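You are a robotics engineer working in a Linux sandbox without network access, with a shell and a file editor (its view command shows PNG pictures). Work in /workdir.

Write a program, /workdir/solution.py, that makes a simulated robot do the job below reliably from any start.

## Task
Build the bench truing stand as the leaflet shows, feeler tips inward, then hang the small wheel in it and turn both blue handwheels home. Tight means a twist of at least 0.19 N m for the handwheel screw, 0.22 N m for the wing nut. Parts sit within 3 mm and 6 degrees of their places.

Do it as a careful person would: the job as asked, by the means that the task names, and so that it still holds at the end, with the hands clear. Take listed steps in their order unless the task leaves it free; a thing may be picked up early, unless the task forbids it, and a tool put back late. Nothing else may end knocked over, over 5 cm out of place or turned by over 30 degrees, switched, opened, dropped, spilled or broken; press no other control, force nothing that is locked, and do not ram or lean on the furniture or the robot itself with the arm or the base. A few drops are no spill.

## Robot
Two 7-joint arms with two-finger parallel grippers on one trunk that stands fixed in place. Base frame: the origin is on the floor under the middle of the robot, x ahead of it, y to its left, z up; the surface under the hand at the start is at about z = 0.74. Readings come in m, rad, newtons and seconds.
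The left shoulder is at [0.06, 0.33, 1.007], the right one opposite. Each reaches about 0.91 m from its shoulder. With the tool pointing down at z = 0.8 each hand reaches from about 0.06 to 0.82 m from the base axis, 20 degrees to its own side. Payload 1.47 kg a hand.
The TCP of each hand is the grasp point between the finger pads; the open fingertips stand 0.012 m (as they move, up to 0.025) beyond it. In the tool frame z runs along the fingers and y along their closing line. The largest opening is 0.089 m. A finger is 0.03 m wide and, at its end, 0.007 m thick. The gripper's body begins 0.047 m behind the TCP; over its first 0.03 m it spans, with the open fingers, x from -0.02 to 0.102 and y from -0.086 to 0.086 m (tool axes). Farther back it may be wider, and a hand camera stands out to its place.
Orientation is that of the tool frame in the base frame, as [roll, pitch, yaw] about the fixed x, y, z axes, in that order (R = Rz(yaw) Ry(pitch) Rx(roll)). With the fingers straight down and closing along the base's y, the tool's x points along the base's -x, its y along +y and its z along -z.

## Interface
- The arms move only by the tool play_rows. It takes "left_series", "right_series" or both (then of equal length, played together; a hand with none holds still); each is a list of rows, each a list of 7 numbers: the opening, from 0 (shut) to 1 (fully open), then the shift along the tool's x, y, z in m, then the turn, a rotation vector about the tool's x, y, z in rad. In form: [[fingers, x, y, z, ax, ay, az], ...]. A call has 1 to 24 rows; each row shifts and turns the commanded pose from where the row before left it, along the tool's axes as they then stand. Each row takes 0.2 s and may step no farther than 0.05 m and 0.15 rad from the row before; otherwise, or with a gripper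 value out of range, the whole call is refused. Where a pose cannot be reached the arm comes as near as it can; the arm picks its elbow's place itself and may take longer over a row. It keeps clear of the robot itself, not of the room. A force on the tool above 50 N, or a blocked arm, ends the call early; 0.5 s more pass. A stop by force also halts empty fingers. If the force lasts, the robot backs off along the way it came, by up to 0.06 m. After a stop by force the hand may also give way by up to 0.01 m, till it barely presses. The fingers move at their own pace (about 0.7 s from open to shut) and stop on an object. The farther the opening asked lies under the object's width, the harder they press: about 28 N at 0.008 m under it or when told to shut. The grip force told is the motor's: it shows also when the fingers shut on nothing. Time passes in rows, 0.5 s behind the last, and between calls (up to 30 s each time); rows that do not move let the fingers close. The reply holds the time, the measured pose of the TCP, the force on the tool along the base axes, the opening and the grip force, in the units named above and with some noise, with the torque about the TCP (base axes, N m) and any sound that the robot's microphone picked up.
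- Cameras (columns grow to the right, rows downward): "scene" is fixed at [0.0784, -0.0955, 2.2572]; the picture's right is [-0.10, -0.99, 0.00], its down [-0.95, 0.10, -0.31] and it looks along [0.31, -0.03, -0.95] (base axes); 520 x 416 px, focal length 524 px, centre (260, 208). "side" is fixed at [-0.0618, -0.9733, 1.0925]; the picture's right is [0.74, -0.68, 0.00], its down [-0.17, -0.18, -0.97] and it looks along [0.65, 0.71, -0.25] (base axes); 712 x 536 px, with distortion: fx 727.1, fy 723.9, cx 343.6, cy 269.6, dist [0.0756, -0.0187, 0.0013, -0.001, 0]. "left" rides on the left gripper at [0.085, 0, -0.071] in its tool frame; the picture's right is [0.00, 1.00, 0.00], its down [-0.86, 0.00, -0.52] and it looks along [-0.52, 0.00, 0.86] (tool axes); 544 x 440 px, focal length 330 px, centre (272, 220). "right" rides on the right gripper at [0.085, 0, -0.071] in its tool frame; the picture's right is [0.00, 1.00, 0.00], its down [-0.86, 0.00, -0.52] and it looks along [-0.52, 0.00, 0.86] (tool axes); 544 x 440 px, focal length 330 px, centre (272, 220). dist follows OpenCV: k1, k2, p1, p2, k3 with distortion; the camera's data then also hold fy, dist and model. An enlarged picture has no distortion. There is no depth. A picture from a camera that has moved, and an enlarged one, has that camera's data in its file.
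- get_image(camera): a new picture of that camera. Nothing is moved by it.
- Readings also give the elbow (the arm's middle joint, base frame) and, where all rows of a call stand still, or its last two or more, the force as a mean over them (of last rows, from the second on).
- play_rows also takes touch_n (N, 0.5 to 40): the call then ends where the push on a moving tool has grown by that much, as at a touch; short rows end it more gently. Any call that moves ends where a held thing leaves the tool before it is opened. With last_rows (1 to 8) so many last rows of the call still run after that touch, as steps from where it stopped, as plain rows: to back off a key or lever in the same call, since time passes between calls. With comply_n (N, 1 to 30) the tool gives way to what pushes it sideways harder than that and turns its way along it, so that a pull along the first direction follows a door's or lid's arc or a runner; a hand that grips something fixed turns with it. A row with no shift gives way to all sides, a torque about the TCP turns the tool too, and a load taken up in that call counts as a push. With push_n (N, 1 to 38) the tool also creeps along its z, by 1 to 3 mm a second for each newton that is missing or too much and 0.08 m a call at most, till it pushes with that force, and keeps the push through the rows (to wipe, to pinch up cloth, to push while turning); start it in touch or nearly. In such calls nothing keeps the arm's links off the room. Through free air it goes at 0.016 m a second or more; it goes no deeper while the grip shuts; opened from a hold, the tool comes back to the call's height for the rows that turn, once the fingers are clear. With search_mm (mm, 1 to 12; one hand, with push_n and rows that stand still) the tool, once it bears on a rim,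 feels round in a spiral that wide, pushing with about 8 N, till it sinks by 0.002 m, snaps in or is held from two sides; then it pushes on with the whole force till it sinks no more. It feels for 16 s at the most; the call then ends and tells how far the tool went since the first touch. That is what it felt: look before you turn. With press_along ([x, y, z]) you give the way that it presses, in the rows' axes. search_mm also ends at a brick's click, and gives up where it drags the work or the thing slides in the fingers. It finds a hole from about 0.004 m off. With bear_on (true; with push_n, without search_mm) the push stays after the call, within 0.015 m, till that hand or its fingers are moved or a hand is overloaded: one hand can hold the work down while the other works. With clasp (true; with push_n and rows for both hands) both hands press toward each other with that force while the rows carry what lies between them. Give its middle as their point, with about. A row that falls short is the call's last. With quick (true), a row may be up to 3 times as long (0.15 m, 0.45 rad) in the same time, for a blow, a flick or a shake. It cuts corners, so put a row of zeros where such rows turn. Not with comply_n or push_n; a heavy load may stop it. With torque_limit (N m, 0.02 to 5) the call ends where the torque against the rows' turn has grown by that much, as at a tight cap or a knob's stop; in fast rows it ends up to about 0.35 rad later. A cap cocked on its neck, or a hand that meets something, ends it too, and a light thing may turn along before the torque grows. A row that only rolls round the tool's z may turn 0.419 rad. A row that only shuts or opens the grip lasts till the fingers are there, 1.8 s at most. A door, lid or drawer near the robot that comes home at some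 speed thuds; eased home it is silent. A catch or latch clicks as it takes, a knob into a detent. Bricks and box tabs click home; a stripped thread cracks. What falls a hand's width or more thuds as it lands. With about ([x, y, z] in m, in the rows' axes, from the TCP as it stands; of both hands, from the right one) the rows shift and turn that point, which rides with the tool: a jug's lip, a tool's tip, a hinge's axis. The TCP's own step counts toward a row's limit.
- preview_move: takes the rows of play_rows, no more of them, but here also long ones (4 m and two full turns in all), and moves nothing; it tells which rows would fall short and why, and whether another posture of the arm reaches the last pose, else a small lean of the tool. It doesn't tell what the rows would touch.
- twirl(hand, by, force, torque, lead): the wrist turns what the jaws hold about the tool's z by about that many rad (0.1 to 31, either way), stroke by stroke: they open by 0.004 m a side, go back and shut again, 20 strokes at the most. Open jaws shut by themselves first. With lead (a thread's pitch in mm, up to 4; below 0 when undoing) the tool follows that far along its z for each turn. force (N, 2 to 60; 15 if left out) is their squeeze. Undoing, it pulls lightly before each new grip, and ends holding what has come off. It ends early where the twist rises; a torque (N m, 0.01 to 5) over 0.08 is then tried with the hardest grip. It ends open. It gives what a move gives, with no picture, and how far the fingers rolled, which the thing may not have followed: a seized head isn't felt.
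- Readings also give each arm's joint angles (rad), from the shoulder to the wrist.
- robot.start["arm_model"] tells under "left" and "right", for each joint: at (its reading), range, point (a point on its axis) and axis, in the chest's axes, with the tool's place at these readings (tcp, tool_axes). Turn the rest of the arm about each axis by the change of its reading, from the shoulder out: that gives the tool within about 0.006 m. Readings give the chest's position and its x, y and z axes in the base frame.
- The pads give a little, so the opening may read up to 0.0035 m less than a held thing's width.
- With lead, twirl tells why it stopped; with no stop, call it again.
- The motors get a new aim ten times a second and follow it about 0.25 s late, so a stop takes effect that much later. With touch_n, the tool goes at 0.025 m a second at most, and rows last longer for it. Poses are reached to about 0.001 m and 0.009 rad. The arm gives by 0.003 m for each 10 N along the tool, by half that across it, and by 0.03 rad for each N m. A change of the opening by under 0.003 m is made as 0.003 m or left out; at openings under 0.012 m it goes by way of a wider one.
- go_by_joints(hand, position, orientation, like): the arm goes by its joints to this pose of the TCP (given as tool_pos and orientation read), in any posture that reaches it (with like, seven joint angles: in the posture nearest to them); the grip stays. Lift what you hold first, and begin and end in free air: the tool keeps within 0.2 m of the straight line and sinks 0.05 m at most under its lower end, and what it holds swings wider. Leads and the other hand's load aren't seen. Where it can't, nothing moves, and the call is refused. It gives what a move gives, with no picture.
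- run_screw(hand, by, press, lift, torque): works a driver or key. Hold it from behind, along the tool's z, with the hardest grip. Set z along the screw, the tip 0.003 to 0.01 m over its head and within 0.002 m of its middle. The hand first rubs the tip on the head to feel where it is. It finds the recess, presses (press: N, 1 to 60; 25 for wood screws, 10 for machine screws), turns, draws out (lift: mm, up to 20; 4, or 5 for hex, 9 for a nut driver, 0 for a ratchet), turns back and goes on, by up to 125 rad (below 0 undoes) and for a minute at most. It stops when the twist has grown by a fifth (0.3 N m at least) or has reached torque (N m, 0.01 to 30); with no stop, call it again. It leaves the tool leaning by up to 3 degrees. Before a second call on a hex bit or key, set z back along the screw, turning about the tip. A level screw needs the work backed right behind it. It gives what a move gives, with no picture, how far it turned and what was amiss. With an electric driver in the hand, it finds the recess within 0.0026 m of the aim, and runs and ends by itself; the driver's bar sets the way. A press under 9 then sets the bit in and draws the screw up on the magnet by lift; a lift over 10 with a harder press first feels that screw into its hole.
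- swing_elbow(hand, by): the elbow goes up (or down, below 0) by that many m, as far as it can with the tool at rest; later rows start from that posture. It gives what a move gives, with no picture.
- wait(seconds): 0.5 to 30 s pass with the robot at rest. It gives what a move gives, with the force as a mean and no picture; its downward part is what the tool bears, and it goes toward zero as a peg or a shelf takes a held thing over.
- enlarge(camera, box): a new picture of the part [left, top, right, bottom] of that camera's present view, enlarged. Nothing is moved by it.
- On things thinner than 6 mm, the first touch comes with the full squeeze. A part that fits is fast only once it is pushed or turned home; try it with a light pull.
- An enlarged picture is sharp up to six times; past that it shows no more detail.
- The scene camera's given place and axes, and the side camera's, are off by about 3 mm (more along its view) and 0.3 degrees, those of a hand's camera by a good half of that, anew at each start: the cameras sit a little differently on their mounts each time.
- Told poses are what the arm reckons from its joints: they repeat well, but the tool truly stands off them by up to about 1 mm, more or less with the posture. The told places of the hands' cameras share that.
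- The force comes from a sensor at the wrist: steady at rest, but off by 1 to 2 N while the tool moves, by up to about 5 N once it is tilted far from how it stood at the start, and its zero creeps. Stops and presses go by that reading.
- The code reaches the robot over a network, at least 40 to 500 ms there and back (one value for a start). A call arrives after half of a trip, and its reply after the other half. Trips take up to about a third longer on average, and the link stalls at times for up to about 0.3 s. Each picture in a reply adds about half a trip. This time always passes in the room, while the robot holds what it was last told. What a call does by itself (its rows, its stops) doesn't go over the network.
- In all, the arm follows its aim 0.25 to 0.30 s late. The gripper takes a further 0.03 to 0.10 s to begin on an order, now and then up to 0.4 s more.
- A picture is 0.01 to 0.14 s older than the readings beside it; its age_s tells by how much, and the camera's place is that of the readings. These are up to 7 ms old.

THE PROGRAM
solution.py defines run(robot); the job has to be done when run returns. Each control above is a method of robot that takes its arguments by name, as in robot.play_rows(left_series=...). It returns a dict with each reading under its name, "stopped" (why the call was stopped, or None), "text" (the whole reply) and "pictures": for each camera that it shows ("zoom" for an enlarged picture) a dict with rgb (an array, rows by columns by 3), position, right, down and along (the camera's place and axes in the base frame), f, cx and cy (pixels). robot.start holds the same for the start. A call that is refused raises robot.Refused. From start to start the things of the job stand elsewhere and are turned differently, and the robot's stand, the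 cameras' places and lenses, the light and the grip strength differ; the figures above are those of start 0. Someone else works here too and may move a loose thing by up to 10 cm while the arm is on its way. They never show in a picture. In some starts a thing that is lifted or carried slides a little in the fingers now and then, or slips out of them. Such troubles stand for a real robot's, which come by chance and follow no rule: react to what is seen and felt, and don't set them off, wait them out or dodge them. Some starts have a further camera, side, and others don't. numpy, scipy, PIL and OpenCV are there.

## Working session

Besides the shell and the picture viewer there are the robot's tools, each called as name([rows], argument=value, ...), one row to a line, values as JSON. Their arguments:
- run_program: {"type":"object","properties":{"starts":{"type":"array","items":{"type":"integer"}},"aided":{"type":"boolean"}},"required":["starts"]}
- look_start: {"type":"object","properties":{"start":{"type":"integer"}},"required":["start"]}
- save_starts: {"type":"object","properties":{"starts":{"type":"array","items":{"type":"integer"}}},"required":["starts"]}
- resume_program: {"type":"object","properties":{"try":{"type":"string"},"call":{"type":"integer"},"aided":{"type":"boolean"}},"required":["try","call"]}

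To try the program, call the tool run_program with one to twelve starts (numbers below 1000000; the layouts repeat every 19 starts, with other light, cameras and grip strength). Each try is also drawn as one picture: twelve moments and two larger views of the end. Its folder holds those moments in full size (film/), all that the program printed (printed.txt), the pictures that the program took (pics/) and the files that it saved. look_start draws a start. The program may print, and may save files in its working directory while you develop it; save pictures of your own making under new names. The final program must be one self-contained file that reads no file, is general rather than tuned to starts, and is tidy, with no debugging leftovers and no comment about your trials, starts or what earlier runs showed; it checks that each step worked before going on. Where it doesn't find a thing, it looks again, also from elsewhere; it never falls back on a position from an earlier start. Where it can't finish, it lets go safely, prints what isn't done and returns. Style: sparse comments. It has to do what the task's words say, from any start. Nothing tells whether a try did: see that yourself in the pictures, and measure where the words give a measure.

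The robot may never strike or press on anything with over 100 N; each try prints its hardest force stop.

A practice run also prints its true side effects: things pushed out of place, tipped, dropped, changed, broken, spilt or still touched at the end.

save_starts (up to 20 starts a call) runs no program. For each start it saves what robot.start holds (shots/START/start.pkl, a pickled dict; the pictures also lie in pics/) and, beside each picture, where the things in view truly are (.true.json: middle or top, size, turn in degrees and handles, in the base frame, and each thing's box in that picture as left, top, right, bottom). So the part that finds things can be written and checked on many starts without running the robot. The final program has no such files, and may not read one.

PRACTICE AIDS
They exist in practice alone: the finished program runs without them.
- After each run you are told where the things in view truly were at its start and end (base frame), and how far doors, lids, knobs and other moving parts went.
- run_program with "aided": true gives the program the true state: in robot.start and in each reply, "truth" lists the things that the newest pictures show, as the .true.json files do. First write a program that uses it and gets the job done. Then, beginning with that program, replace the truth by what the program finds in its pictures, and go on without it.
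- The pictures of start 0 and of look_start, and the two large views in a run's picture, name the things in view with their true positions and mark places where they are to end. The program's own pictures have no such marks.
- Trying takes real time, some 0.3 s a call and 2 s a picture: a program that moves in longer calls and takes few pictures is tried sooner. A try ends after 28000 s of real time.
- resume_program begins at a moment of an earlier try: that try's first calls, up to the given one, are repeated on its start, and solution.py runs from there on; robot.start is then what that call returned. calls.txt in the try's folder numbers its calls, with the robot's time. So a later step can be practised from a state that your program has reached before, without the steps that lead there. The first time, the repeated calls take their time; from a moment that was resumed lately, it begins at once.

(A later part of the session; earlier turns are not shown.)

```bash
cd /workdir && cat src/e_chain.py src/f_arm.py
```

```text
# ---------------------------------------------------------------- kinematics

class Chain:
    """One arm's kinematics, for many poses at once."""

    def __init__(self, model, chest):
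        self.at, self.limits = np.array(model['at']), np.array(model['range'])
        self.axes = np.array(model['axis']) @ chest[:3, :3].T
        self.points = apply(chest, 1000 * np.array(model['point']))
        self.tool = chest @ pose(1000 * np.array(model['tcp']), np.array(model['tool_axes']).T)
        self.shoulder = self.points[1]
        self.points[6] += self.axes[6] * np.dot(self.points[5] - self.points[6], self.axes[6])
        K = np.cross(np.eye(3), self.axes[:, None])
        self.skew = K, K @ K

    def forward(self, Q):
        T, axes, points = np.tile(np.eye(4), (len(Q), 1, 1)), [], []
        R, p = T[:, :3, :3], T[:, :3, 3]
        for j, a in enumerate((Q - self.at).T[..., None, None]):
            axes.append(R @ self.axes[j])
            points.append(R @ self.points[j] + p)
            R = R @ (np.eye(3) + np.sin(a) * self.skew[0][j] + (1 - np.cos(a)) * self.skew[1][j])
            p = points[-1] - R @ self.points[j]
        T[:, :3, :3], T[:, :3, 3] = R, p
        return T @ self.tool, np.stack(axes, 1), np.stack(points, 1)

    def solve(self, tools):
        """Joints with the elbow up, the strain of that posture (infinite out of reach), and the joints' places."""
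        p, z = tools[:, :3, 3], tools[:, :3, 2]
        out = p - 247 * z - self.shoulder
        spread = np.hypot(out[:, 0], out[:, 1])
        far = np.clip(np.hypot(spread - 70, out[:, 2]), 150, 640)
        Q, todo = np.zeros((len(p), 7)), np.arange(len(p))
        Q[:, 0] = np.arctan2(out[:, 1], out[:, 0]) * self.axes[0, 2]
        Q[:, 1] = np.arctan2(spread - 70, out[:, 2]) - np.arccos((far ** 2 - 34400) / (596 * far)) - 0.18
        Q[:, 3] = 3.54 - np.arccos((212000 - far ** 2) / 209200)
        Q[:, 5] = PI - Q[:, 1] - Q[:, 3]
        stiffness = np.diag([1, 1, 8, 1, 1, 1]) * 0.002
        for _ in range(20):
            T, axes, points = self.forward(Q[todo])
            error = np.c_[(p[todo] - T[:, :3, 3]) / 300, z[todo] - T[:, :3, 2]]
            J = np.concatenate([np.cross(axes, T[:, None, :3, 3] - points) / 300,
                                np.cross(axes, T[:, None, :3, 2])], 2)[:, :6]
            step = np.linalg.solve(J @ J.transpose(0, 2, 1) + stiffness, J @ error[..., None])[..., 0]
            Q[todo, :6] += step / np.maximum(1, np.abs(step).max(1, keepdims=True) / 0.4)
            Q[:, 3] = np.maximum(Q[:, 3], 0.5)
            todo = todo[np.abs(error).max(1) > 0.001]
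            if not len(todo):
                break
        T, axes, points = self.forward(Q)
        x0, x1 = T[:, :3, 0], tools[:, :3, 0]
        Q[:, 6] = np.arctan2(np.sum(np.cross(x0, x1) * axes[:, 6], 1), np.sum(x0 * x1, 1))
        spare = np.minimum(Q - self.limits[:, 0], self.limits[:, 1] - Q)
        spare[:, 3] = np.minimum(spare[:, 3], Q[:, 3] - 0.5)
        spare = spare[:, :6].min(1)
        strain = (ramp(spare, 0.5, 0.1) + 2 * ramp(np.abs(Q[:, 0]), 1.3, 2) + 2 * ramp(np.abs(Q[:, 2]), 0.1, 0.5)
                  + 2 * ramp(np.abs(Q[:, 4]), 1.5, 2.3) + 1.5 * ramp(Q[:, 5], 0.45, 0))
        strain[spare < 0.1] = strain[todo] = np.inf
        return Q, strain, points


def glide(A, B, shares):
    """Poses on the straight way from A to B."""
    s = np.asarray(shares, float)[:, None]
    T = np.tile(np.eye(4), (len(s), 1, 1))
    T[:, :3, :3] = Rotation.from_rotvec(s * rotvec(B[:3, :3] @ A[:3, :3].T)).as_matrix() @ A[:3, :3]
    T[:, :3, 3] = A[:3, 3] + s * (B[:3, 3] - A[:3, 3])
    return T


def cheapest_way(cost):
    """The nodes on the cheapest way from node 0 to node 1; none if there is no way."""
    before = dijkstra(np.where(np.isfinite(cost), cost, 0), indices=0, return_predecessors=True)[1]
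    way = [1]
    while way[0] > 0:
        way.insert(0, before[way[0]])
    return way if way[0] == 0 else []
# ---------------------------------------------------------------- the arms

GIVE = 0.45  # mm for each newton on the tool


def link_hull(points):
    """Boxes round the forearm and the wrist."""
    a, b = points[:, [3, 5]], points[:, [5, 6]]
    z = (b - a) / np.linalg.norm(b - a, axis=2, keepdims=True)
    x = np.cross(z, Z) + 1e-6
    x /= np.linalg.norm(x, axis=2, keepdims=True)
    hull = np.tile(np.eye(4), (len(points), 2, 1, 1))
    hull[:, :, :3] = np.stack([70 * x, 50 * np.cross(z, x), (b - a) / 2 + 40 * z, (a + b) / 2], 3)
    return hull


def aimed(eye, target, up):
    """The tool pose whose camera stands at `eye` and looks at `target`."""
    along = np.asarray(target, float) - eye
    return frame(eye, along, np.cross(along, up)) @ inv(MOUNT)


class Arm:
    def __init__(self, robot, side, readings):
        self.robot, self.side, self.readings = robot, side, readings
        chest = pose(1000 * np.array(readings['chest position']), np.array(readings['chest axes']).T)
        self.chain = Chain(readings['arm_model'][side], chest)
        self.lens, self.bias = robot.start['pictures'][side], np.zeros(3)
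        self.bias = (camera_of(self.lens) - self.pose @ MOUNT)[:3, 3]
        self.aim, self.opening, self.tare = self.pose, self.gap, self.force
        self.mount, self.white = MOUNT, np.ones(3)
        self.held, self.grip, self.width = None, np.eye(4), 0.0
        outward = np.sign(self.chain.shoulder[1])
        self.berth = frame((330, 500 * outward, 1110), -Z, (1, outward, 0))
        self.parked = False

    def read(self, name):
        return np.array(self.readings[f'{self.side}_{name}'], float)

    @property
    def pose(self):
        R = Rotation.from_euler('xyz', self.read('orientation')).as_matrix()
        return pose(1000 * self.read('tool_pos') + self.bias, R)

    @property
    def gap(self):
        return 1000 * float(self.read('finger_gap'))

    @property
    def joints(self):
        return self.read('joint angles')

    @property
    def force(self):
        return self.read('wrist_force')

    @property
    def twist(self):
        return -float(self.read('moment') @ self.pose[:3, 2])

    @property
    def hull(self):
        points = self.chain.forward(self.joints[None])[2]
        return np.concatenate([self.pose @ hand_hull(self.gap), link_hull(points)[0]])

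    def call(self, name, **arguments):
        try:
            reply = getattr(self.robot, name)(**arguments)
        except self.robot.Refused as refusal:
            raise Refusal(f'the robot refused a move ({refusal})')
        self.readings.update(reply)
        return reply

    def rows(self, path, gaps):
        steps = [inv(a) @ b for a, b in zip([self.aim, *path], path)]
        return [[float(np.clip(g / WIDEST, 0, 1)), *(s[:3, 3] / 1000).tolist(), *rotvec(s).tolist()]
                for s, g in zip(steps, gaps)]

    def play(self, path, gap=None, push=None, **options):
        """One row for each pose, if need be under a steady push; gives the reason if the arm stopped early."""
        gaps = np.broadcast_to(self.opening if gap is None else gap, len(path))
        if push is not None:
            along = unit(push)
            asked = max(norm(push) - float(self.tare @ along), 1.0)
            options.update(push_n=asked, press_along=(along @ self.aim[:3, :3]).tolist())
        for i in range(0, len(path), 24):
            part = path[i:i + 24]
            stopped = self.call('play_rows', **{self.side + '_series': self.rows(part, gaps[i:])}, **options)['stopped']
            self.opening = float(gaps[i + len(part) - 1])
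            self.arrive(part[-1], stopped)
            if stopped:
                return stopped
        if push is not None:
            self.aim = moved(self.abreast(self.aim, along), GIVE * (asked + self.tare @ along) * along)
        return None

    def take(self, thing):
        self.held, self.grip, self.width = thing, inv(self.pose) @ thing.pose, self.gap

    def abreast(self, T, along):
        """The pose T, shifted along that direction to where the tool is."""
        return moved(T, along * (along @ (self.pose - T)[:3, 3]))

    def arrive(self, goal, stopped):
        """Notes where the motors now aim, and checks that the hand still holds what it held."""
        thing = self.held
        if stopped:
            goal = self.pose if 'measured' in stopped else self.abreast(goal, unit((goal - self.aim)[:3, 3]))
        self.aim = goal
        if thing and self.opening < self.width - 1 and self.gap < 0.65 * self.opening + 0.35 * self.width:
            self.held = None
            if thing.seat is None:
                thing.pose, thing.known = self.pose @ self.grip, False
            raise Slipped(f'the {thing.kind.name} has left the fingers')

    def line(self, goal, pace=30.0, spin=0.14):
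        off, twist = apart(self.aim, goal)
        n = int(max(off / pace, twist / spin)) + 1
        return list(glide(self.aim, goal, np.arange(1, n + 1) / n))

    def move(self, goal, pace=30.0, gap=None):
        self.confirm(goal, self.play(self.line(goal, pace), gap))

    def confirm(self, goal, stopped):
        if stopped or apart(self.pose, goal)[0] > 15:
            raise Trouble(f'the {self.side} arm did not arrive ({stopped})')

    def touch(self, goal, force=3.0, pace=2.0):
        """Creeps toward the goal; tells whether it met something, twice at the same place."""
        for attempt in range(5):
            before, stopped = self.pose, self.play(self.line(goal, pace, 0.03), touch_n=force)
            if not stopped:
                return False
            if 'limit' in stopped or attempt and apart(before, self.pose)[0] < 0.6:
                break
        return True

    def feel(self, along, force=6.0, width=2.5):
        """Feels round for a hole and presses into it."""
        if not self.play([self.aim] * 2, push=force * along, search_mm=width):
            self.aim = moved(self.pose, GIVE * (self.tare - self.force))
            self.move(self.pose)

    def probe(self, along):
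        """Taps round about with the held thing till it slips into its hole."""
        start, across = moved(self.pose, -3 * along), frame(along, along, Z)[:3, :2]
        for offset in np.vstack([circle(1.4, 3), circle(1.8, 3, phase=PI), circle(3.2, 7)]):
            self.move(moved(self.pose, along * (along @ (start - self.pose)[:3, 3])), 5)
            self.settle(moved(start, across @ offset))
            self.touch(moved(self.aim, 10 * along), 4, 1.5)
            if along @ (self.pose - start)[:3, 3] > 7:
                return

    def wiggle(self, along, point, swing, force=4.0):
        """Presses while it turns to and fro round that line."""
        path = [turned(self.aim, along * swing * np.sin(a), point) for a in np.linspace(0, 2 * PI, 17)[1:]]
        self.play(path, push=force * along)

    def roll(self, by, step=0.4, lead=0.0, **options):
        """Turns about the tool's z, following a thread of that lead; gives how far it came and why it stopped."""
        start, angles = self.aim, np.linspace(0, by, int(abs(by) / step) + 2)[1:]
        stopped = self.play([start @ turn(Z, a) @ shift(z=lead * a / (2 * PI)) for a in angles], **options)
        return by / 2 + wrap(rotvec(inv(start) @ self.pose)[2] - by / 2), stopped

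    def holds_back(self, along):
        """Tells by a light pull whether the held thing is fast."""
        start = self.abreast(self.aim, along)
        self.touch(moved(start, 5 * along), 3, 0.7)
        return along @ (self.pose - start)[:3, 3] < 2.5

    def set_gap(self, gap):
        self.play([self.aim], gap)

    def settle(self, goal, within=0.4):
        """Goes to a goal in free air and takes out what the joints lag behind."""
        for _ in range(3):
            off, twist = apart(self.pose, goal)
            if off < within and twist < 0.006:
                break
            self.aim = self.pose
            self.move(goal, 10)

    def rooms(self, tools, gap, fixed, load=(), points=None):
        """The room left round each box of the hand, of what it carries and of the arm, for each tool pose."""
        hull = np.concatenate([hand_hull(gap), load]) if len(load) else hand_hull(gap)
        moving = tools[:, None] @ hull
        if points is not None:
            moving = np.concatenate([moving, link_hull(points)], 1)
        return room(moving, fixed)

    def clearance(self, tools, gap, fixed, points=None):
        return self.rooms(tools, gap, fixed, points=points).min(1)

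    def exits(self, T, count):
        """Poses that lead away from T: straight up, straight back, and up with the wrist tipped toward the shoulder."""
        inward = unit((self.chain.shoulder - T[:3, 3]) * (1, 1, 0))
        exits = [moved(T, far * way) for way in (Z, -T[:3, 2]) for far in (30, 60, 110, 170, 250)]
        for far in np.geomspace(30, 350, count):
            tipped = turned(T, np.cross(Z, inward) * dice.uniform(-0.2, 1) * far / 350, T[:3, 3])
            exits.append(moved(tipped, far * unit(Z + 0.4 * inward + dice.normal(0, 0.5, 3))))
        return exits

    def route(self, goal, fixed, count):
        """Postures that lead to the goal by free, straight moves of the joints; none if it finds no way.

        A held thing is carried low, so that it would not fall far.
        """
        load = self.grip @ self.held.kind.hull if self.held else ()
        shares = dice.uniform(0.1, 0.9, 2 * count if self.held else 0)
        between = [moved(T, dice.normal((-20, 0, 70), (70, 50, 50))) for T in glide(self.aim, goal, shares)]
        between += [pose((340, y, 1120), self.berth[:3, :3]) for y in range(-450, 451, 150)]
        Q, strain, _ = self.chain.solve(np.array([goal, *self.exits(self.aim, count), *self.exits(goal, count), *between]))
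        if not np.isfinite(strain[0]):
            raise Trouble(f'the {self.side} arm does not reach so far')
        Q[-len(between):, 6] = self.joints[6] + np.r_[shares, [0.5] * 7] * (Q[0, 6] - self.joints[6])
        Q = np.vstack([self.joints, np.clip(Q[np.isfinite(strain)], *self.chain.limits.T)])
        ends, _, points = self.chain.forward(Q[:2])
        given = self.rooms(ends, self.gap, fixed, load, points) - 1.5

        def risk(Q):
            tools, _, points = self.chain.forward(Q)
            far = np.linalg.norm((tools[:, None, :3, 3] - ends[:, :3, 3]) * (1, 1, 0.2), axis=2)
            wanted = np.minimum((given + 0.2 * np.maximum(far - 20, 0)[..., None]).min(1), 38)
            free = self.rooms(tools, self.gap, fixed, load, points)
            tight = np.max(np.maximum(wanted - free, 0) / (np.abs(free) + 2), 1)
            return np.where(free.min(1) < np.minimum(wanted.min(1), 5), np.inf, 3 * tight)

        risks = risk(Q)
        Q, risks = Q[risks < 20], risks[risks < 20]
        cost = 0.7 + np.linalg.norm((Q[:, None] - Q) * (1, 1, 1, 1, 0.6, 0.6, 0.3), axis=2)
        risks, tested, fresh = np.maximum(risks[:, None], risks), np.full(cost.shape, np.inf), np.ones(cost.shape, bool)
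        for share in 0.5, 0.2, 0.8:
            for pairs in np.array_split(np.argwhere(np.triu((risks < 20) & (cost > 1.1))), len(Q) ** 2 // 600 + 1):
                i, j = pairs.T
                risks[i, j] = risks[j, i] = np.maximum(risks[i, j], risk(Q[i] + share * (Q[j] - Q[i])))
        if self.held:
            fall = ramp((self.chain.forward(Q)[0] @ self.grip)[:, 2, 3], TABLE + 60, TABLE + 400) ** 2
            cost *= 1 + 5 * (fall[:, None] + fall)
        bound = cost + risks
        for attempt in range(600):
            way = cheapest_way(bound)
            legs = [leg for leg in zip(way, way[1:]) if fresh[leg]]
            if not legs or attempt > 80 and cheapest_way(tested):
                break
            i, j = leg = legs[-(attempt % 2)]
            steps = int(np.abs(Q[j] - Q[i]) @ (60, 70, 30, 55, 30, 40, 16)) + 4
            fresh[leg], tested[leg] = False, cost[leg] + risk(np.linspace(Q[i], Q[j], steps)).max()
            bound[leg] = tested[leg]
        return Q[cheapest_way(tested)]

    def swing(self, goal, joints):
        for _ in range(3):
            stopped = self.call('go_by_joints', hand=self.side, position=((goal[:3, 3] - self.bias) / 1000).tolist(),
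                                orientation=Rotation.from_matrix(goal[:3, :3]).as_euler('xyz').tolist(),
                                like=joints.tolist())['stopped']
            self.arrive(goal, stopped)
            if 'left the tool' not in str(stopped):
                break
        return stopped

    def hop(self, goal, joints, splits=2):
        start, posture = self.aim, self.joints
        try:
            stopped = self.swing(goal, joints)
        except Refusal:
            if not splits:
                raise
            half = (posture + joints) / 2
            self.hop(self.chain.forward(half[None])[0][0], half, splits - 1)
            return self.hop(goal, joints, splits - 1)
        if stopped:
            met = moved(self.pose, 25 * unit((goal - start)[:3, 3])) @ hand_hull(self.gap)
            self.swing(start, posture)
            raise Bumped(self.side, met)
        self.confirm(goal, stopped)
        self.tare = self.force

    def back_off(self, fixed):
        """Draws the empty hand straight away from whatever is still beside or between its fingers."""
        def free(T):
            return min(self.clearance(T[None], gap, fixed)[0] for gap in (0, self.opening))

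        for far, way in itertools.product((20, 40, 60), (-self.aim[:3, 2], Z)) if free(self.aim) < 5 else ():
            goal = moved(self.aim, far * way)
            room_left = self.clearance(glide(self.aim, goal, np.linspace(0, 1, 7)), self.opening, fixed)
            if free(goal) > 8 and room_left.min() > min(room_left[0], 3) - 1 and np.isfinite(self.chain.solve(goal[None])[1][0]):
                note('back off', far, way, free(self.aim))
                return self.move(goal, 12)

    def travel(self, goal, fixed, gap=None):
        """Goes round the fixed boxes to the goal, in hops that bow but little."""
        if not self.held and apart(self.aim, goal)[0] > 30:
            self.back_off(fixed)
        if gap is not None and gap < self.opening - 1:
            self.set_gap(gap)
        if max(apart(self.aim, goal)) > 0.01:
            Q = self.route(goal, fixed, 20)
            Q = Q if len(Q) else self.route(goal, fixed, 90)
            if not len(Q):
                raise Trouble(f'the {self.side} arm finds no free way')
            postures = []
            for a, b in zip(Q, Q[1:]):
                p = self.chain.forward(np.linspace(a, b, 9))[0][:, :3, 3]
                bow = np.linalg.norm(p - np.linspace(p[0], p[-1], 9), axis=1).max()
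                postures += list(np.linspace(a, b, int(max(np.sqrt(bow / 45), np.abs(b - a).max() / 2.4)) + 2)[1:])
            for T, q in zip([*self.chain.forward(np.array(postures))[0][:-1], goal], postures):
                self.hop(T, q)
        if gap is not None and gap > self.opening + 1:
            self.set_gap(gap)

    def picture(self):
        return self.robot.get_image(camera=self.side)['pictures'][self.side]

    def view(self, picture, gap=None):
        return View(picture, self.side, self.mount, self.white, self.gap if gap is None else gap)

    def look(self, point=None, span=0.0):
        """A picture; with a point, enlarged so that it shows about `span` round it."""
        if point is None:
            return self.view(self.picture())
        q, lens = apply(inv(self.pose @ self.mount), point), self.lens
        size, scale = np.array(lens['rgb'].shape[1::-1]), lens['f'] / max(q[2], 1)
        half = size / 2 * np.clip(2 * span * scale / size[1], 1 / 6, 1)
        middle = np.clip((lens['cx'], lens['cy']) + scale * q[:2], half, size - half)
        part = np.r_[middle - half, middle + half].round().astype(int).tolist()
        return self.view(self.robot.enlarge(camera=self.side, box=part)['pictures']['zoom'])
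```

```bash
cd /workdir && cat src/g_bench.py src/h_plan.py
```

```text
# ---------------------------------------------------------------- what is on the bench

TRUNK = [block(-300, 50, -400, 400, 0, 1070), *(block(5, 115, y - 55, y + 55, 0, 1070) for y in (-330, 330))]


class Thing:
    """`seat` is its pose on the base once it is mounted, `home` where it was first seen."""

    def __init__(self, kind, T):
        self.kind, self.pose, self.home, self.seat, self.known = kind, T, T, None, True
        self.missed = []

    @property
    def middle(self):
        return apply(self.pose, self.kind.shape.middle)

    @property
    def top(self):
        plumb = apply(self.pose, self.kind.centre) + np.outer(np.arange(90, -10, -0.5), Z)
        return plumb[np.argmax(self.kind.shape.depth(apply(inv(self.pose), plumb)) < 0.3)]

    @property
    def at_home(self):
        return norm(apply(self.pose, self.kind.centre) - apply(self.home, self.kind.centre)) < 7


class Bench:
    """The things that have been seen, and how they are found in pictures."""

    def __init__(self):
        self.things, self.back, self.bumps = [], 720.0, []

    def all(self, kind):
        return [t for t in self.things if t.kind is kind]

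    def loose(self, kind):
        return [t for t in self.all(kind) if t.seat is None]

    @property
    def base(self):
        return self.all(BASE)[0]

    def move_stand(self, T):
        self.base.pose = T
        for thing in self.things:
            if thing.seat is not None:
                thing.pose = T @ thing.seat

    def shapes(self, *but):
        return [(t.kind.shape, t.pose) for t in self.things if t.known and t not in but]

    def hull(self, *but):
        """Boxes round the things, the trunk, the bench top, and whatever has not been seen."""
        unseen = [block(self.back, 1500, -1500, 1500, 0, 2500), *self.bumps]
        if self.all(BASE) and not self.all(LEAFLET):
            unseen.append(pose(self.base.middle) @ block(150, 500, -320, 320, -30, 260))
        return np.concatenate([*(t.pose @ t.kind.hull for t in self.things if t.known and t not in but), TRUNK,
                               [block(0, 1500, -1500, 1500, 0, TABLE), *unseen]])

    def ground(self, p, *but):
        """The height of the highest level face under a point."""
        boxes = self.hull(*but)
        tops = peaks(boxes)
        local = np.linalg.solve(boxes[:, :3, :3], (np.c_[np.tile(p[:2], (len(boxes), 1)), boxes[:, 2, 3]]
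                                                   - boxes[:, :3, 3])[..., None])[..., 0]
        wide = np.linalg.norm(boxes[:, :2, :3], axis=1)
        under = (np.abs(local).max(1) < 1) & (tops < p[2]) & (np.sort(wide, 1)[:, 1] > 8)
        return tops[under].max(initial=TABLE)

    def rested(self, kind, T, *but):
        """The rest that is nearest to this pose, if one is near."""
        middle, best = apply(T, kind.shape.middle), (1.0, None)
        floors = TABLE, self.ground(np.r_[middle[:2], apply(T, kind.shape.corners)[:, 2].min() + 5], *but)
        for rest, twin, floor in itertools.product(kind.rests, kind.twins, floors):
            up = (T @ twin)[:3, :3] @ rest[2, :3]
            rise = floor + apply(rest, kind.shape.middle)[2] - middle[2]
            misfit = np.hypot(angle(up, Z) / 0.2, rise / 6)
            if misfit < best[0]:
                best = misfit, moved(turned(T, unit(np.cross(up, Z)) * angle(up, Z), middle), rise * Z)
        return best[1]

    def refine(self, kind, T, views, *but, first=4.0):
        """Fits a guess to the pictures, lying flat on its support if they allow that."""
        middle, others = apply(T, kind.shape.middle), self.shapes(*but)
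        views = [v for v in views if v.shows(middle, -0.6 * kind.shape.radius)]
        tilt, reaches, best = min(0.2, 4 / kind.shape.radius), np.geomspace(first, 0.7, 5), []
        for spread in (10, 10, 0.1, 0.002, 0.002, 0.3), (10, 10, 3, tilt, tilt, 0.3), (5, 5, 0.1, 0.002, 0.002, 0.2):
            flat = spread[2] < 1
            guess = self.rested(kind, T, *but) if flat else T
            if guess is not None and (flat or kind.grips or not best):
                T, support = fit_kind(kind, [guess], views, spread, others, reaches[2 * bool(best):])
                support -= 0.3 * ramp(apply(T, kind.shape.corners)[:, 2].min(), TABLE - 3, TABLE - 12)
                best.append((support + 0.08 * flat, support, T))
        return max(best, key=lambda c: c[0])[1:]

    def propped(self, kind, T, views, *but):
        """Fits a guess to the pictures as a thing that leans on something."""
        shape, middle, others = kind.shape, apply(T, kind.shape.middle), self.shapes(*but)
        view, stray, tilt = max(views, key=lambda v: v.shows(middle) * v.scale(middle)), shape.radius / 15 + 3, 9 / shape.radius
        loose = pose(middle) @ scatter((stray, stray, 0), (tilt + 0.1, tilt + 0.1, 0.15)) @ pose(-middle) @ T
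        loose[:, 2, 3] = apply(T, shape.corners)[:, 2].min() - (loose[:, 2, :3] @ shape.corners.T).min(1)
        guesses = shortlist([(shape, np.eye(4))], T, loose, view, others, np.clip(shape.radius / 50, 0.7, 2), 5)
        return fit_kind(kind, [T, *guesses], views, (3, 3, 0.7, 0.1, 0.1, 0.1), others, (3, 2, 1.3, 0.9, 0.7))[::-1]

    def seeds(self, kind, views, free, height):
        """Places worth a closer search, each with the views that show most of it."""
        patches = sorted(((share, p, v) for v, view in enumerate(views)
                          for share, p in blobs(kind, view, free[v], TABLE + height)), key=lambda c: -c[0])
        groups = []
        for _, p, v in patches:
            if 180 < p[0] < 950 and all(norm(p - base.middle) < 700 for base in self.all(BASE)):
                near = [g for g in groups if norm(g[0][0] - p) < 0.7 * kind.shape.radius + 8]
                if near:
                    near[0].append((p, v))
                else:
                    groups.append([(p, v)])
        return [seed for group in groups for seed in group[:2]]

    def search(self, kind, views, *but, count=1, around=None, span=None, rests=None, least=None):
        """Poses at which the pictures show things of this kind, apart from the known ones; the clearest first."""
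        rests, radius = rests or kind.rests, kind.shape.radius
        free = [open_part(view, self.shapes(*but), kind.shape.colour) for view in views]
        if around is None:
            seeds = self.seeds(kind, views, free, apply(rests[0], kind.shape.core)[2])
        else:
            seeds = [(around, v) for v, view in enumerate(views) if view.shows(around, -0.5 * span)]
        guesses, tried, found, best = [], [], [], []
        span, known = span or 0.7 * radius + 6, [t.pose for t in self.all(kind) if t.known and t not in but]

        def floor(p):
            return self.ground(np.r_[p[:2], TABLE + 35], *but) if kind.grips else TABLE

        def contrast(T):
            return coverage(kind.shape, T, views, free) - coverage(kind.shape, T, views, free, about=True)

        for p, v in seeds:
            near = p + span * np.array(list(itertools.product(np.linspace(-1, 1, 7), np.linspace(-1, 1, 7), [0])))
            levels = {round(floor(q)) for q in near}
            for z in levels:
                swept = sweep(kind, views[v], free[v], np.r_[p[:2], z], rests, span, keep=count + 1)
                guesses += [(score, T) for score, T in swept if abs(floor(apply(T, kind.centre)) - z) < 7]
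        for _, T in sorted(guesses, key=lambda c: -c[0]):
            if len(tried) < 3 + 3 * count and not any(kind.alike(T, U, 0.15 * radius + 2, 0.2) for U in tried):
                tried.append(T)
                found.append(self.refine(kind, T, views, *but, first=max(4, radius / 12)))
        for support, T in sorted(found, key=lambda c: -c[0] - 0.5 * contrast(c[1])):
            if len(best) < count and not any(kind.alike(T, U, 0.9 * radius, 4) for U in best):
                support, T = max((support, T), self.refine(kind, T, views, *but, first=max(3, radius / 15)),
                                 key=lambda c: c[0])
                if but and kind.grips and support < kind.seen + 0.25:
                    leaning = self.propped(kind, T, views, *but)
                    support, T = leaning if leaning[0] > max(support + 0.1, kind.seen + 0.05) else (support, T)
                coloured = kind.shape.colour not in VIVID or coverage(kind.shape, T, views, free) > 0.3
                if support > (least or kind.seen) and coloured and not any(kind.alike(T, U, 0.25 * radius + 3, 4) for U in known):
                    best.append(T)
        return best

    def add(self, kind, views, **how):
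        missing = KIT[kind] - len(self.all(kind))
        for T in self.search(kind, views, count=missing, **how) if missing else ():
            self.things.append(Thing(kind, T))
            self.place(self.things[-1], T)

    def place(self, thing, T):
        """Notes where a thing has been found, and so where that is which lies on it or under it."""
        kind, before = thing.kind, thing.pose
        if kind is BASE:
            self.move_stand(T)
        if kind is TRAY:
            T = min(T @ spins(2), key=lambda U: apart(U, before)[1])
            for other in self.loose(WASHER) + self.loose(FEELER):
                if np.all(np.abs(apply(inv(before), other.home[:3, 3])[:2]) < (110, 57)):
                    if other.at_home:
                        other.pose, other.known = T @ inv(before) @ other.pose, True
                    other.home = T @ inv(before) @ other.home
        if kind in HOLDERS and abs(T[2, 2]) < 0.1 and abs(T[2, 3] - TABLE - kind.rests[0][2, 3]) < 3:
            self.things = [t for t in self.things
                           if t.kind is not HOLDERS[kind] or norm((t.pose - thing.home)[:2, 3]) > 20]
            self.things.append(Thing(HOLDERS[kind], level(*T[:2, 3], TABLE, yaw_of(T[:3, 2]))))
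            thing.home = T
        thing.pose, thing.known = T, True

    def find_back(self, views):
        """The bench's back edge: the first long line across the pictures behind the farthest thing."""
        least = max([t.pose[0, 3] + (185 if t.kind is LEAFLET else 55) for t in self.things] + [720])
        xs, ys = least + np.arange(-16, 120, 2.0), np.arange(-600, 500, 5.0)
        points, steps = np.dstack([*np.meshgrid(xs, ys), np.full((len(ys), len(xs)), TABLE)]), []
        for view in views:
            uv = view.project(points)
            shown = (view.inside(uv, 2) * sample(open_part(view, self.shapes(), 'paper'), uv) > 0.9).all(1)
            light = np.log(sample(view.image, uv)[shown].sum(2) + 20)
            steps += list(np.abs(light[:, 3:] - light[:, :-3]))
        lines = np.flatnonzero(np.median(steps, 0) > 0.08) if len(steps) > 30 else []
        self.back = max(least, xs[lines[0]]) if len(lines) else least

    def find_leaflet(self, views):
        """It leans somewhere behind the base, about square to the bench."""
        (x, y, _), old = self.base.middle, self.all(LEAFLET)
        guesses = [shift(x + u, y + v, TABLE) for u in range(110, 220, 25) for v in range(-105, 106, 35)]
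        fits = [self.refine(LEAFLET, T, views, *old, first=20) for T in guesses + [t.pose for t in old]]
        support, T = self.refine(LEAFLET, max(fits, key=lambda c: c[0])[1], views, *old, first=10)
        if support > LEAFLET.seen:
            self.things = [t for t in self.things if t not in old] + [Thing(LEAFLET, T)]

    def find_large(self, views):
        self.add(BASE, views)
        if self.all(BASE):
            self.find_leaflet(views)
        for kind in TRAY, BAR, UPRIGHT:
            self.add(kind, views, rests=kind.rests[:1])

    def look_over(self, tray, views):
        """Finds the feelers in the tray's cups and the washers on its pegs."""
        def redness(T):
            return max(share_of('red', view, apply(T, np.outer((35, 45, 55), Z))) for view in views)

        def vacant(T):
            return all(norm((t.pose - T)[:2, 3]) > 15 for t in self.all(FEELER) + self.all(WASHER))

        cups = [level(x, y, 10, PI) for x, y in CUPS]
        tray.pose = max(tray.pose @ spins(2), key=lambda T: sum(redness(T @ cup) for cup in cups))
        self.things += [Thing(FEELER, T) for T in tray.pose @ cups if redness(T) > 0.6 and vacant(T)]
        pegs = [T for T in (tray.pose @ shift(x, y, 18) for x, y in PEGS) if vacant(T)]
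        fits = sorted((self.refine(WASHER, T, views) for T in pegs), key=lambda c: -c[0])
        note('pegs', np.array([c[0] for c in fits]))
        self.things += [Thing(WASHER, T) for support, T in fits[:KIT[WASHER] - len(self.all(WASHER))] if support > 0.45]

    def find_rest(self, views):
        for tray in self.all(TRAY):
            self.look_over(tray, views)
        for kind in UPRIGHT, WHEEL, SCREW, FEELER:
            self.add(kind, views, rests=kind.rests[:1])
        self.add(NUT, views, rests=NUT.rests[:4])

# ---------------------------------------------------------------- choosing grips

HOVER = 48.0
SLIDE = 22.0  # how far a thing may have slid down between the pads unseen


class Stance:
    """A way to hold a thing somewhere: the tool's pose, and the shift by which the open hand leaves it."""

    def __init__(self, arm, grip, tool, back):
        self.arm, self.grip, self.tool, self.back = arm, grip, tool, back

    @property
    def hover(self):
        return moved(self.tool, self.back)


def displaced(tools, d):
    tools = tools.copy()
    tools[:, :3, 3] += d
    return tools


def rate(arm, tools, hulls, fixed, way, hover):
    """The cost of each tool pose, from which the hand also has to go by `way`, and the better way to back off."""
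    cost, back = np.full(len(tools), np.inf), -tools[:, :3, 2]
    wrist = tools[:, :3, 3] + 247 * back

    def free(*offsets):
        return np.min([room(displaced(tools[i], d)[:, None] @ hulls[i], fixed, 15.0).min(1) for d in offsets], 0)

    i = np.flatnonzero((wrist[:, 2] > TABLE + 60) & (np.linalg.norm(wrist - arm.chain.shoulder, axis=1) < 780))
    i = i[free(0) > 0.2]
    Q, strain, points = arm.chain.solve(tools[i])
    strain += 2 * ramp(np.abs(Q[:, 6]), 1.9, 2.8) + np.where(room(link_hull(points), fixed, 15.0).min(1) > 4, 0, np.inf)
    cost[i] = 2 * strain + 1 - back[i, 2]
    i = i[np.isfinite(strain) & (np.abs(Q[:, 6]) < arm.chain.limits[6, 1] - 0.2)]
    cost[np.setdiff1d(np.arange(len(tools)), i)] = np.inf
    along, above = (free(*(3 * Z + s * hover * d for s in (0.25, 0.6, 1))) for d in (back[i], Z))
    back[i[above > along + 3]] = Z
    least = np.minimum(np.maximum(along, above), free(3 * Z + way / 2, 3 * Z + way))
    cost[i] += np.where(least > 1, 4 * ramp(least, 12, 1) ** 2 + 3 * ramp(free(3 * Z), 3, 0.5), np.inf)
    for d in hover * back[i], way:
        cost[i] += arm.chain.solve(displaced(tools[i], d))[1]
    return cost, hover * back


class Options:
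    """For each of some poses of a thing and each grip in `use`, the best stance of one arm and its cost."""

    def __init__(self, arm, kind, poses, fixed, way, use=True, sway=0.0, grips=None):
        self.arm, self.grips = arm, grips or kind.grips
        tilts = sway * np.array((0, -0.7, 0.7, -1, 1) if sway else (0,))
        held = np.array([[turned(g.pose, t * g.pose[:3, 1], kind.centre) @ inv(g.pose) for g in self.grips]
                         for t in tilts])
        twins = kind.twins[:2] if kind.hangs and abs(poses[0][2, 2]) < 0.5 else kind.twins
        placed = (np.array(poses)[:, None] @ twins)[:, :, None, None] @ held
        low = (placed[..., 2, :3] @ kind.shape.corners.T).min(-1) + placed[..., 2, 3]
        placed[..., 2, 3] += low[:, :, :1] - low
        self.tools = (placed @ np.array([g.pose for g in self.grips])).reshape(len(poses), -1, len(self.grips), 4, 4)
        hulls = np.array([hand_hull(g.width + g.slack) for g in self.grips])
        self.all, self.back = np.full(self.tools.shape[:3], np.inf), np.zeros((*self.tools.shape[:3], 3))
        n, k, g = np.nonzero(np.broadcast_to(use, self.all.shape) & (self.tools[..., 2, 2] < 0.1))
        cost, self.back[n, k, g] = rate(arm, self.tools[n, k, g], hulls[g], fixed, way, kind.lift)
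        self.all[n, k, g] = cost + 3 * np.abs(tilts)[k % len(tilts)] + np.array([g.cost / 2 for g in self.grips])[g]

    @property
    def cost(self):
        return self.all.min(1)

    def stance(self, n, g):
        k = self.all[n, :, g].argmin()
        return Stance(self.arm, self.grips[g], self.tools[n, k, g], self.back[n, k, g])


class Spin:
    """The best strokes by which an arm can turn a thing home from the pose T."""

    def __init__(self, arm, kind, T, fixed):
        self.arm, self.grips, grip = arm, kind.grips, kind.grips[0]
        tools = T @ grip.pose @ np.array(spins(36))
        Q, strain, points = arm.chain.solve(tools)
        strain += sum(arm.chain.solve(tools @ shift(z=z))[1] for z in (-HOVER, kind.thread.travel)) / 4
        free = np.min([arm.clearance(tools @ shift(z=z), grip.width + grip.slack, fixed, points=points)
                       for z in (-15 - SLIDE, -15, 0, kind.thread.travel)], 0)
        best = np.inf, 0, 0
        for steps in kind.thread.strokes:
            swept = (np.arange(36)[:, None] + np.arange(-1, steps + 2)) % 36
            roll, least = np.abs(np.unwrap(Q[swept, 6])).max(1), free[swept].min(1)
            cost = 2 * strain + ramp(roll, 1.8, 3) + 4 * ramp(least, 12, 1) ** 2 + 40 / steps - 2
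            cost[(roll > arm.chain.limits[6, 1] - 0.05) | (least < 0.5)] = np.inf
            best = min(best, (cost.min(), cost.argmin(), steps))
        self.tool, self.stroke, self.least = tools[best[1]], best[2] * PI / 18, best[0]
        self.cost = np.array([[self.least if g.mounts else np.inf for g in kind.grips]])

    def stance(self, _=0, g=0):
        return Stance(self.arm, self.grips[g], self.tool, -HOVER * self.tool[:3, 2])


def rest_places(bench, thing, rests):
    """Poses in which the thing can be set down for another grip."""
    kind, B, fixed = thing.kind, bench.base.pose, bench.hull(thing)
    places = []
    if kind is FEELER:
        places += [tray.pose @ level(x, y, 10, k * PI / 2) for tray in bench.all(TRAY) for x, y in CUPS for k in range(4)]
    if kind is WASHER:
        places += [bar.pose @ shift(x, 80, 21.3) for bar in bench.all(BAR) for x in (-35, 35)]
    spots = [(s * u, v, 20) for s in (-1, 1) for u, v in ((70, -68), (145, -68), (105, -20), (148, -12))]
    for spot, rest, yaw in itertools.product(spots, rests, np.arange(12) * PI / 6):
        places.append(B @ level(*spot, yaw) @ rest)
    roomy = room(displaced(np.array(places or [B]), 12 * Z)[:, None] @ kind.hull, fixed).min(1) > 6
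    return [thing.home] * bool(kind.stored) + [T for T, ok in zip(places, roomy) if ok]


def ways_out(bench, thing):
    """Shifts that take a thing into the open and toward the robot, the most promising first."""
    kind, T, fixed, top = thing.kind, thing.pose, bench.hull(thing), thing.top
    hull, low = T @ kind.hull, apply(T, kind.shape.corners)[:, 2].min()
    wedged, ways = min(room(displaced(hull, 2 * Z), fixed).min(), 0.5) - 0.5, []
    for way in np.c_[np.vstack([circle(25, 12), circle(55, 12)]), np.zeros(24)]:
        inward = np.all(np.abs((top + way)[:2] - (480, 0)) <= np.maximum(np.abs(top[:2] - (480, 0)) + 1, (180, 480)))
        if inward and min(room(displaced(hull, s * way + 2 * Z), fixed).min() for s in (0.15, 0.4, 0.7, 1)) > wedged:
            floor = bench.ground(np.r_[(top + way)[:2], low + 2], thing)
            space = displaced(np.array([*hull, pose(top) @ block(-35, 35, -35, 35, 60, 200)]), way + (floor - low) * Z)
            free = room(space, fixed[peaks(fixed) > floor + 2], 30.0).min()
            ways.append((free - 0.15 * max(abs(top[0] + way[0] - 430), 110) + dice.normal(0, 2), way))
    return [way for _, way in sorted(ways, key=lambda c: -c[0])]


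def drags(arms, bench, thing):
    """Ways to draw a thing out with the shut fingers: stance, shift, and whether they get behind it or only on top."""
    corners, hull = apply(thing.pose, thing.kind.shape.corners), thing.pose @ thing.kind.hull
    foot, top = np.r_[thing.top[:2], corners[:, 2].min() + 2.5], thing.top
    ways = ways_out(bench, thing) if top[2] - foot[2] < 58 else []
    for way, behind in [(way, True) for way in ways[:8] if top[2] > foot[2] + 2] + [(way, False) for way in ways]:
        rear = np.max((foot - corners) @ unit(way))
        spots = [pose(foot - (rear + d) * unit(way)) for d in (2, 8, 14, 20)] if behind else [pose(top)]
        both = [Options(arm, SPOT, spots, bench.hull(thing), way) for arm in arms]
        for options in both if behind else ():
            i = np.nonzero(np.isfinite(options.all))
            free = [room(displaced(options.tools[i], s * options.back[i])[:, None] @ hand_hull(0), hull).min(1) for s in (0, 0.2, 0.4)]
            square = np.abs(options.tools[i][:, :3, :2].transpose(0, 2, 1) @ unit(way) * (0.9, 1)).max(1)
            options.all[i] += np.where(np.min(free, 0) > 1.5, 0.6 * free[0] - 6 * square, np.inf)
        options = min(both, key=lambda o: o.cost.min())
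        if np.isfinite(options.cost.min()):
            yield options.stance(*np.unravel_index(options.cost.argmin(), options.cost.shape)), way, behind


def plan(arms, bench, thing, ends, whim):
    """The next carry toward the cheapest end: how to take the thing, and where to rest it if it cannot go there yet.

    `ends` holds the cost of finishing with each arm and grip.
    """
    kind, fixed, lift = thing.kind, bench.hull(thing), thing.kind.lift * Z
    takes = [Options(arm, kind, [kind.plain(thing.pose)], fixed, lift) for arm in arms]
    missed = [thing.missed.count((g.width, g.depth)) for g in kind.grips]
    doubt = 3 * np.square(missed) + 5 * kind.rolled(thing.pose) * np.array([g.cornered for g in kind.grips])
    start, onward = np.array([o.cost[0] for o in takes]) + doubt + dice.uniform(0, whim, ends.shape), ends
    best = np.isfinite(start) & (start <= np.sort(start, None)[:12].max())
    plain, places = np.array([g.cost < 0.5 or kind is not NUT for g in kind.grips]), rest_places(bench, thing, kind.parks)
    detour = 5 if kind is NUT else 12
    for rests in range(2 * bool(places)):
        if (start + onward).min() < detour + 3 + (detour + 7) * rests:
            break
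        picks = [Options(arm, kind, places, fixed, lift, np.isfinite(c)).cost + c for arm, c in zip(arms, onward)]
        worth = np.min(picks, (0, 2)) + detour
        if not np.isfinite(worth).any():
            break
        useful = [T for T, w in zip(places, worth) if np.isfinite(w)]
        puts = [Options(arm, kind, useful, fixed, lift, b | plain, kind.sway) for arm, b in zip(arms, best)]
        through = np.array([o.cost for o in puts]) + worth[np.isfinite(worth), None]
        onward = np.minimum(ends, through.min(1))
    a, g = np.unravel_index((start + onward).argmin(), start.shape)
    if not np.isfinite(start[a, g] + onward[a, g]):
        return None
    if onward[a, g] == ends[a, g]:
        return takes[a].stance(0, g), None, None
    n = through[a, :, g].argmin()
    return takes[a].stance(0, g), puts[a].stance(n, g), useful[n]
```

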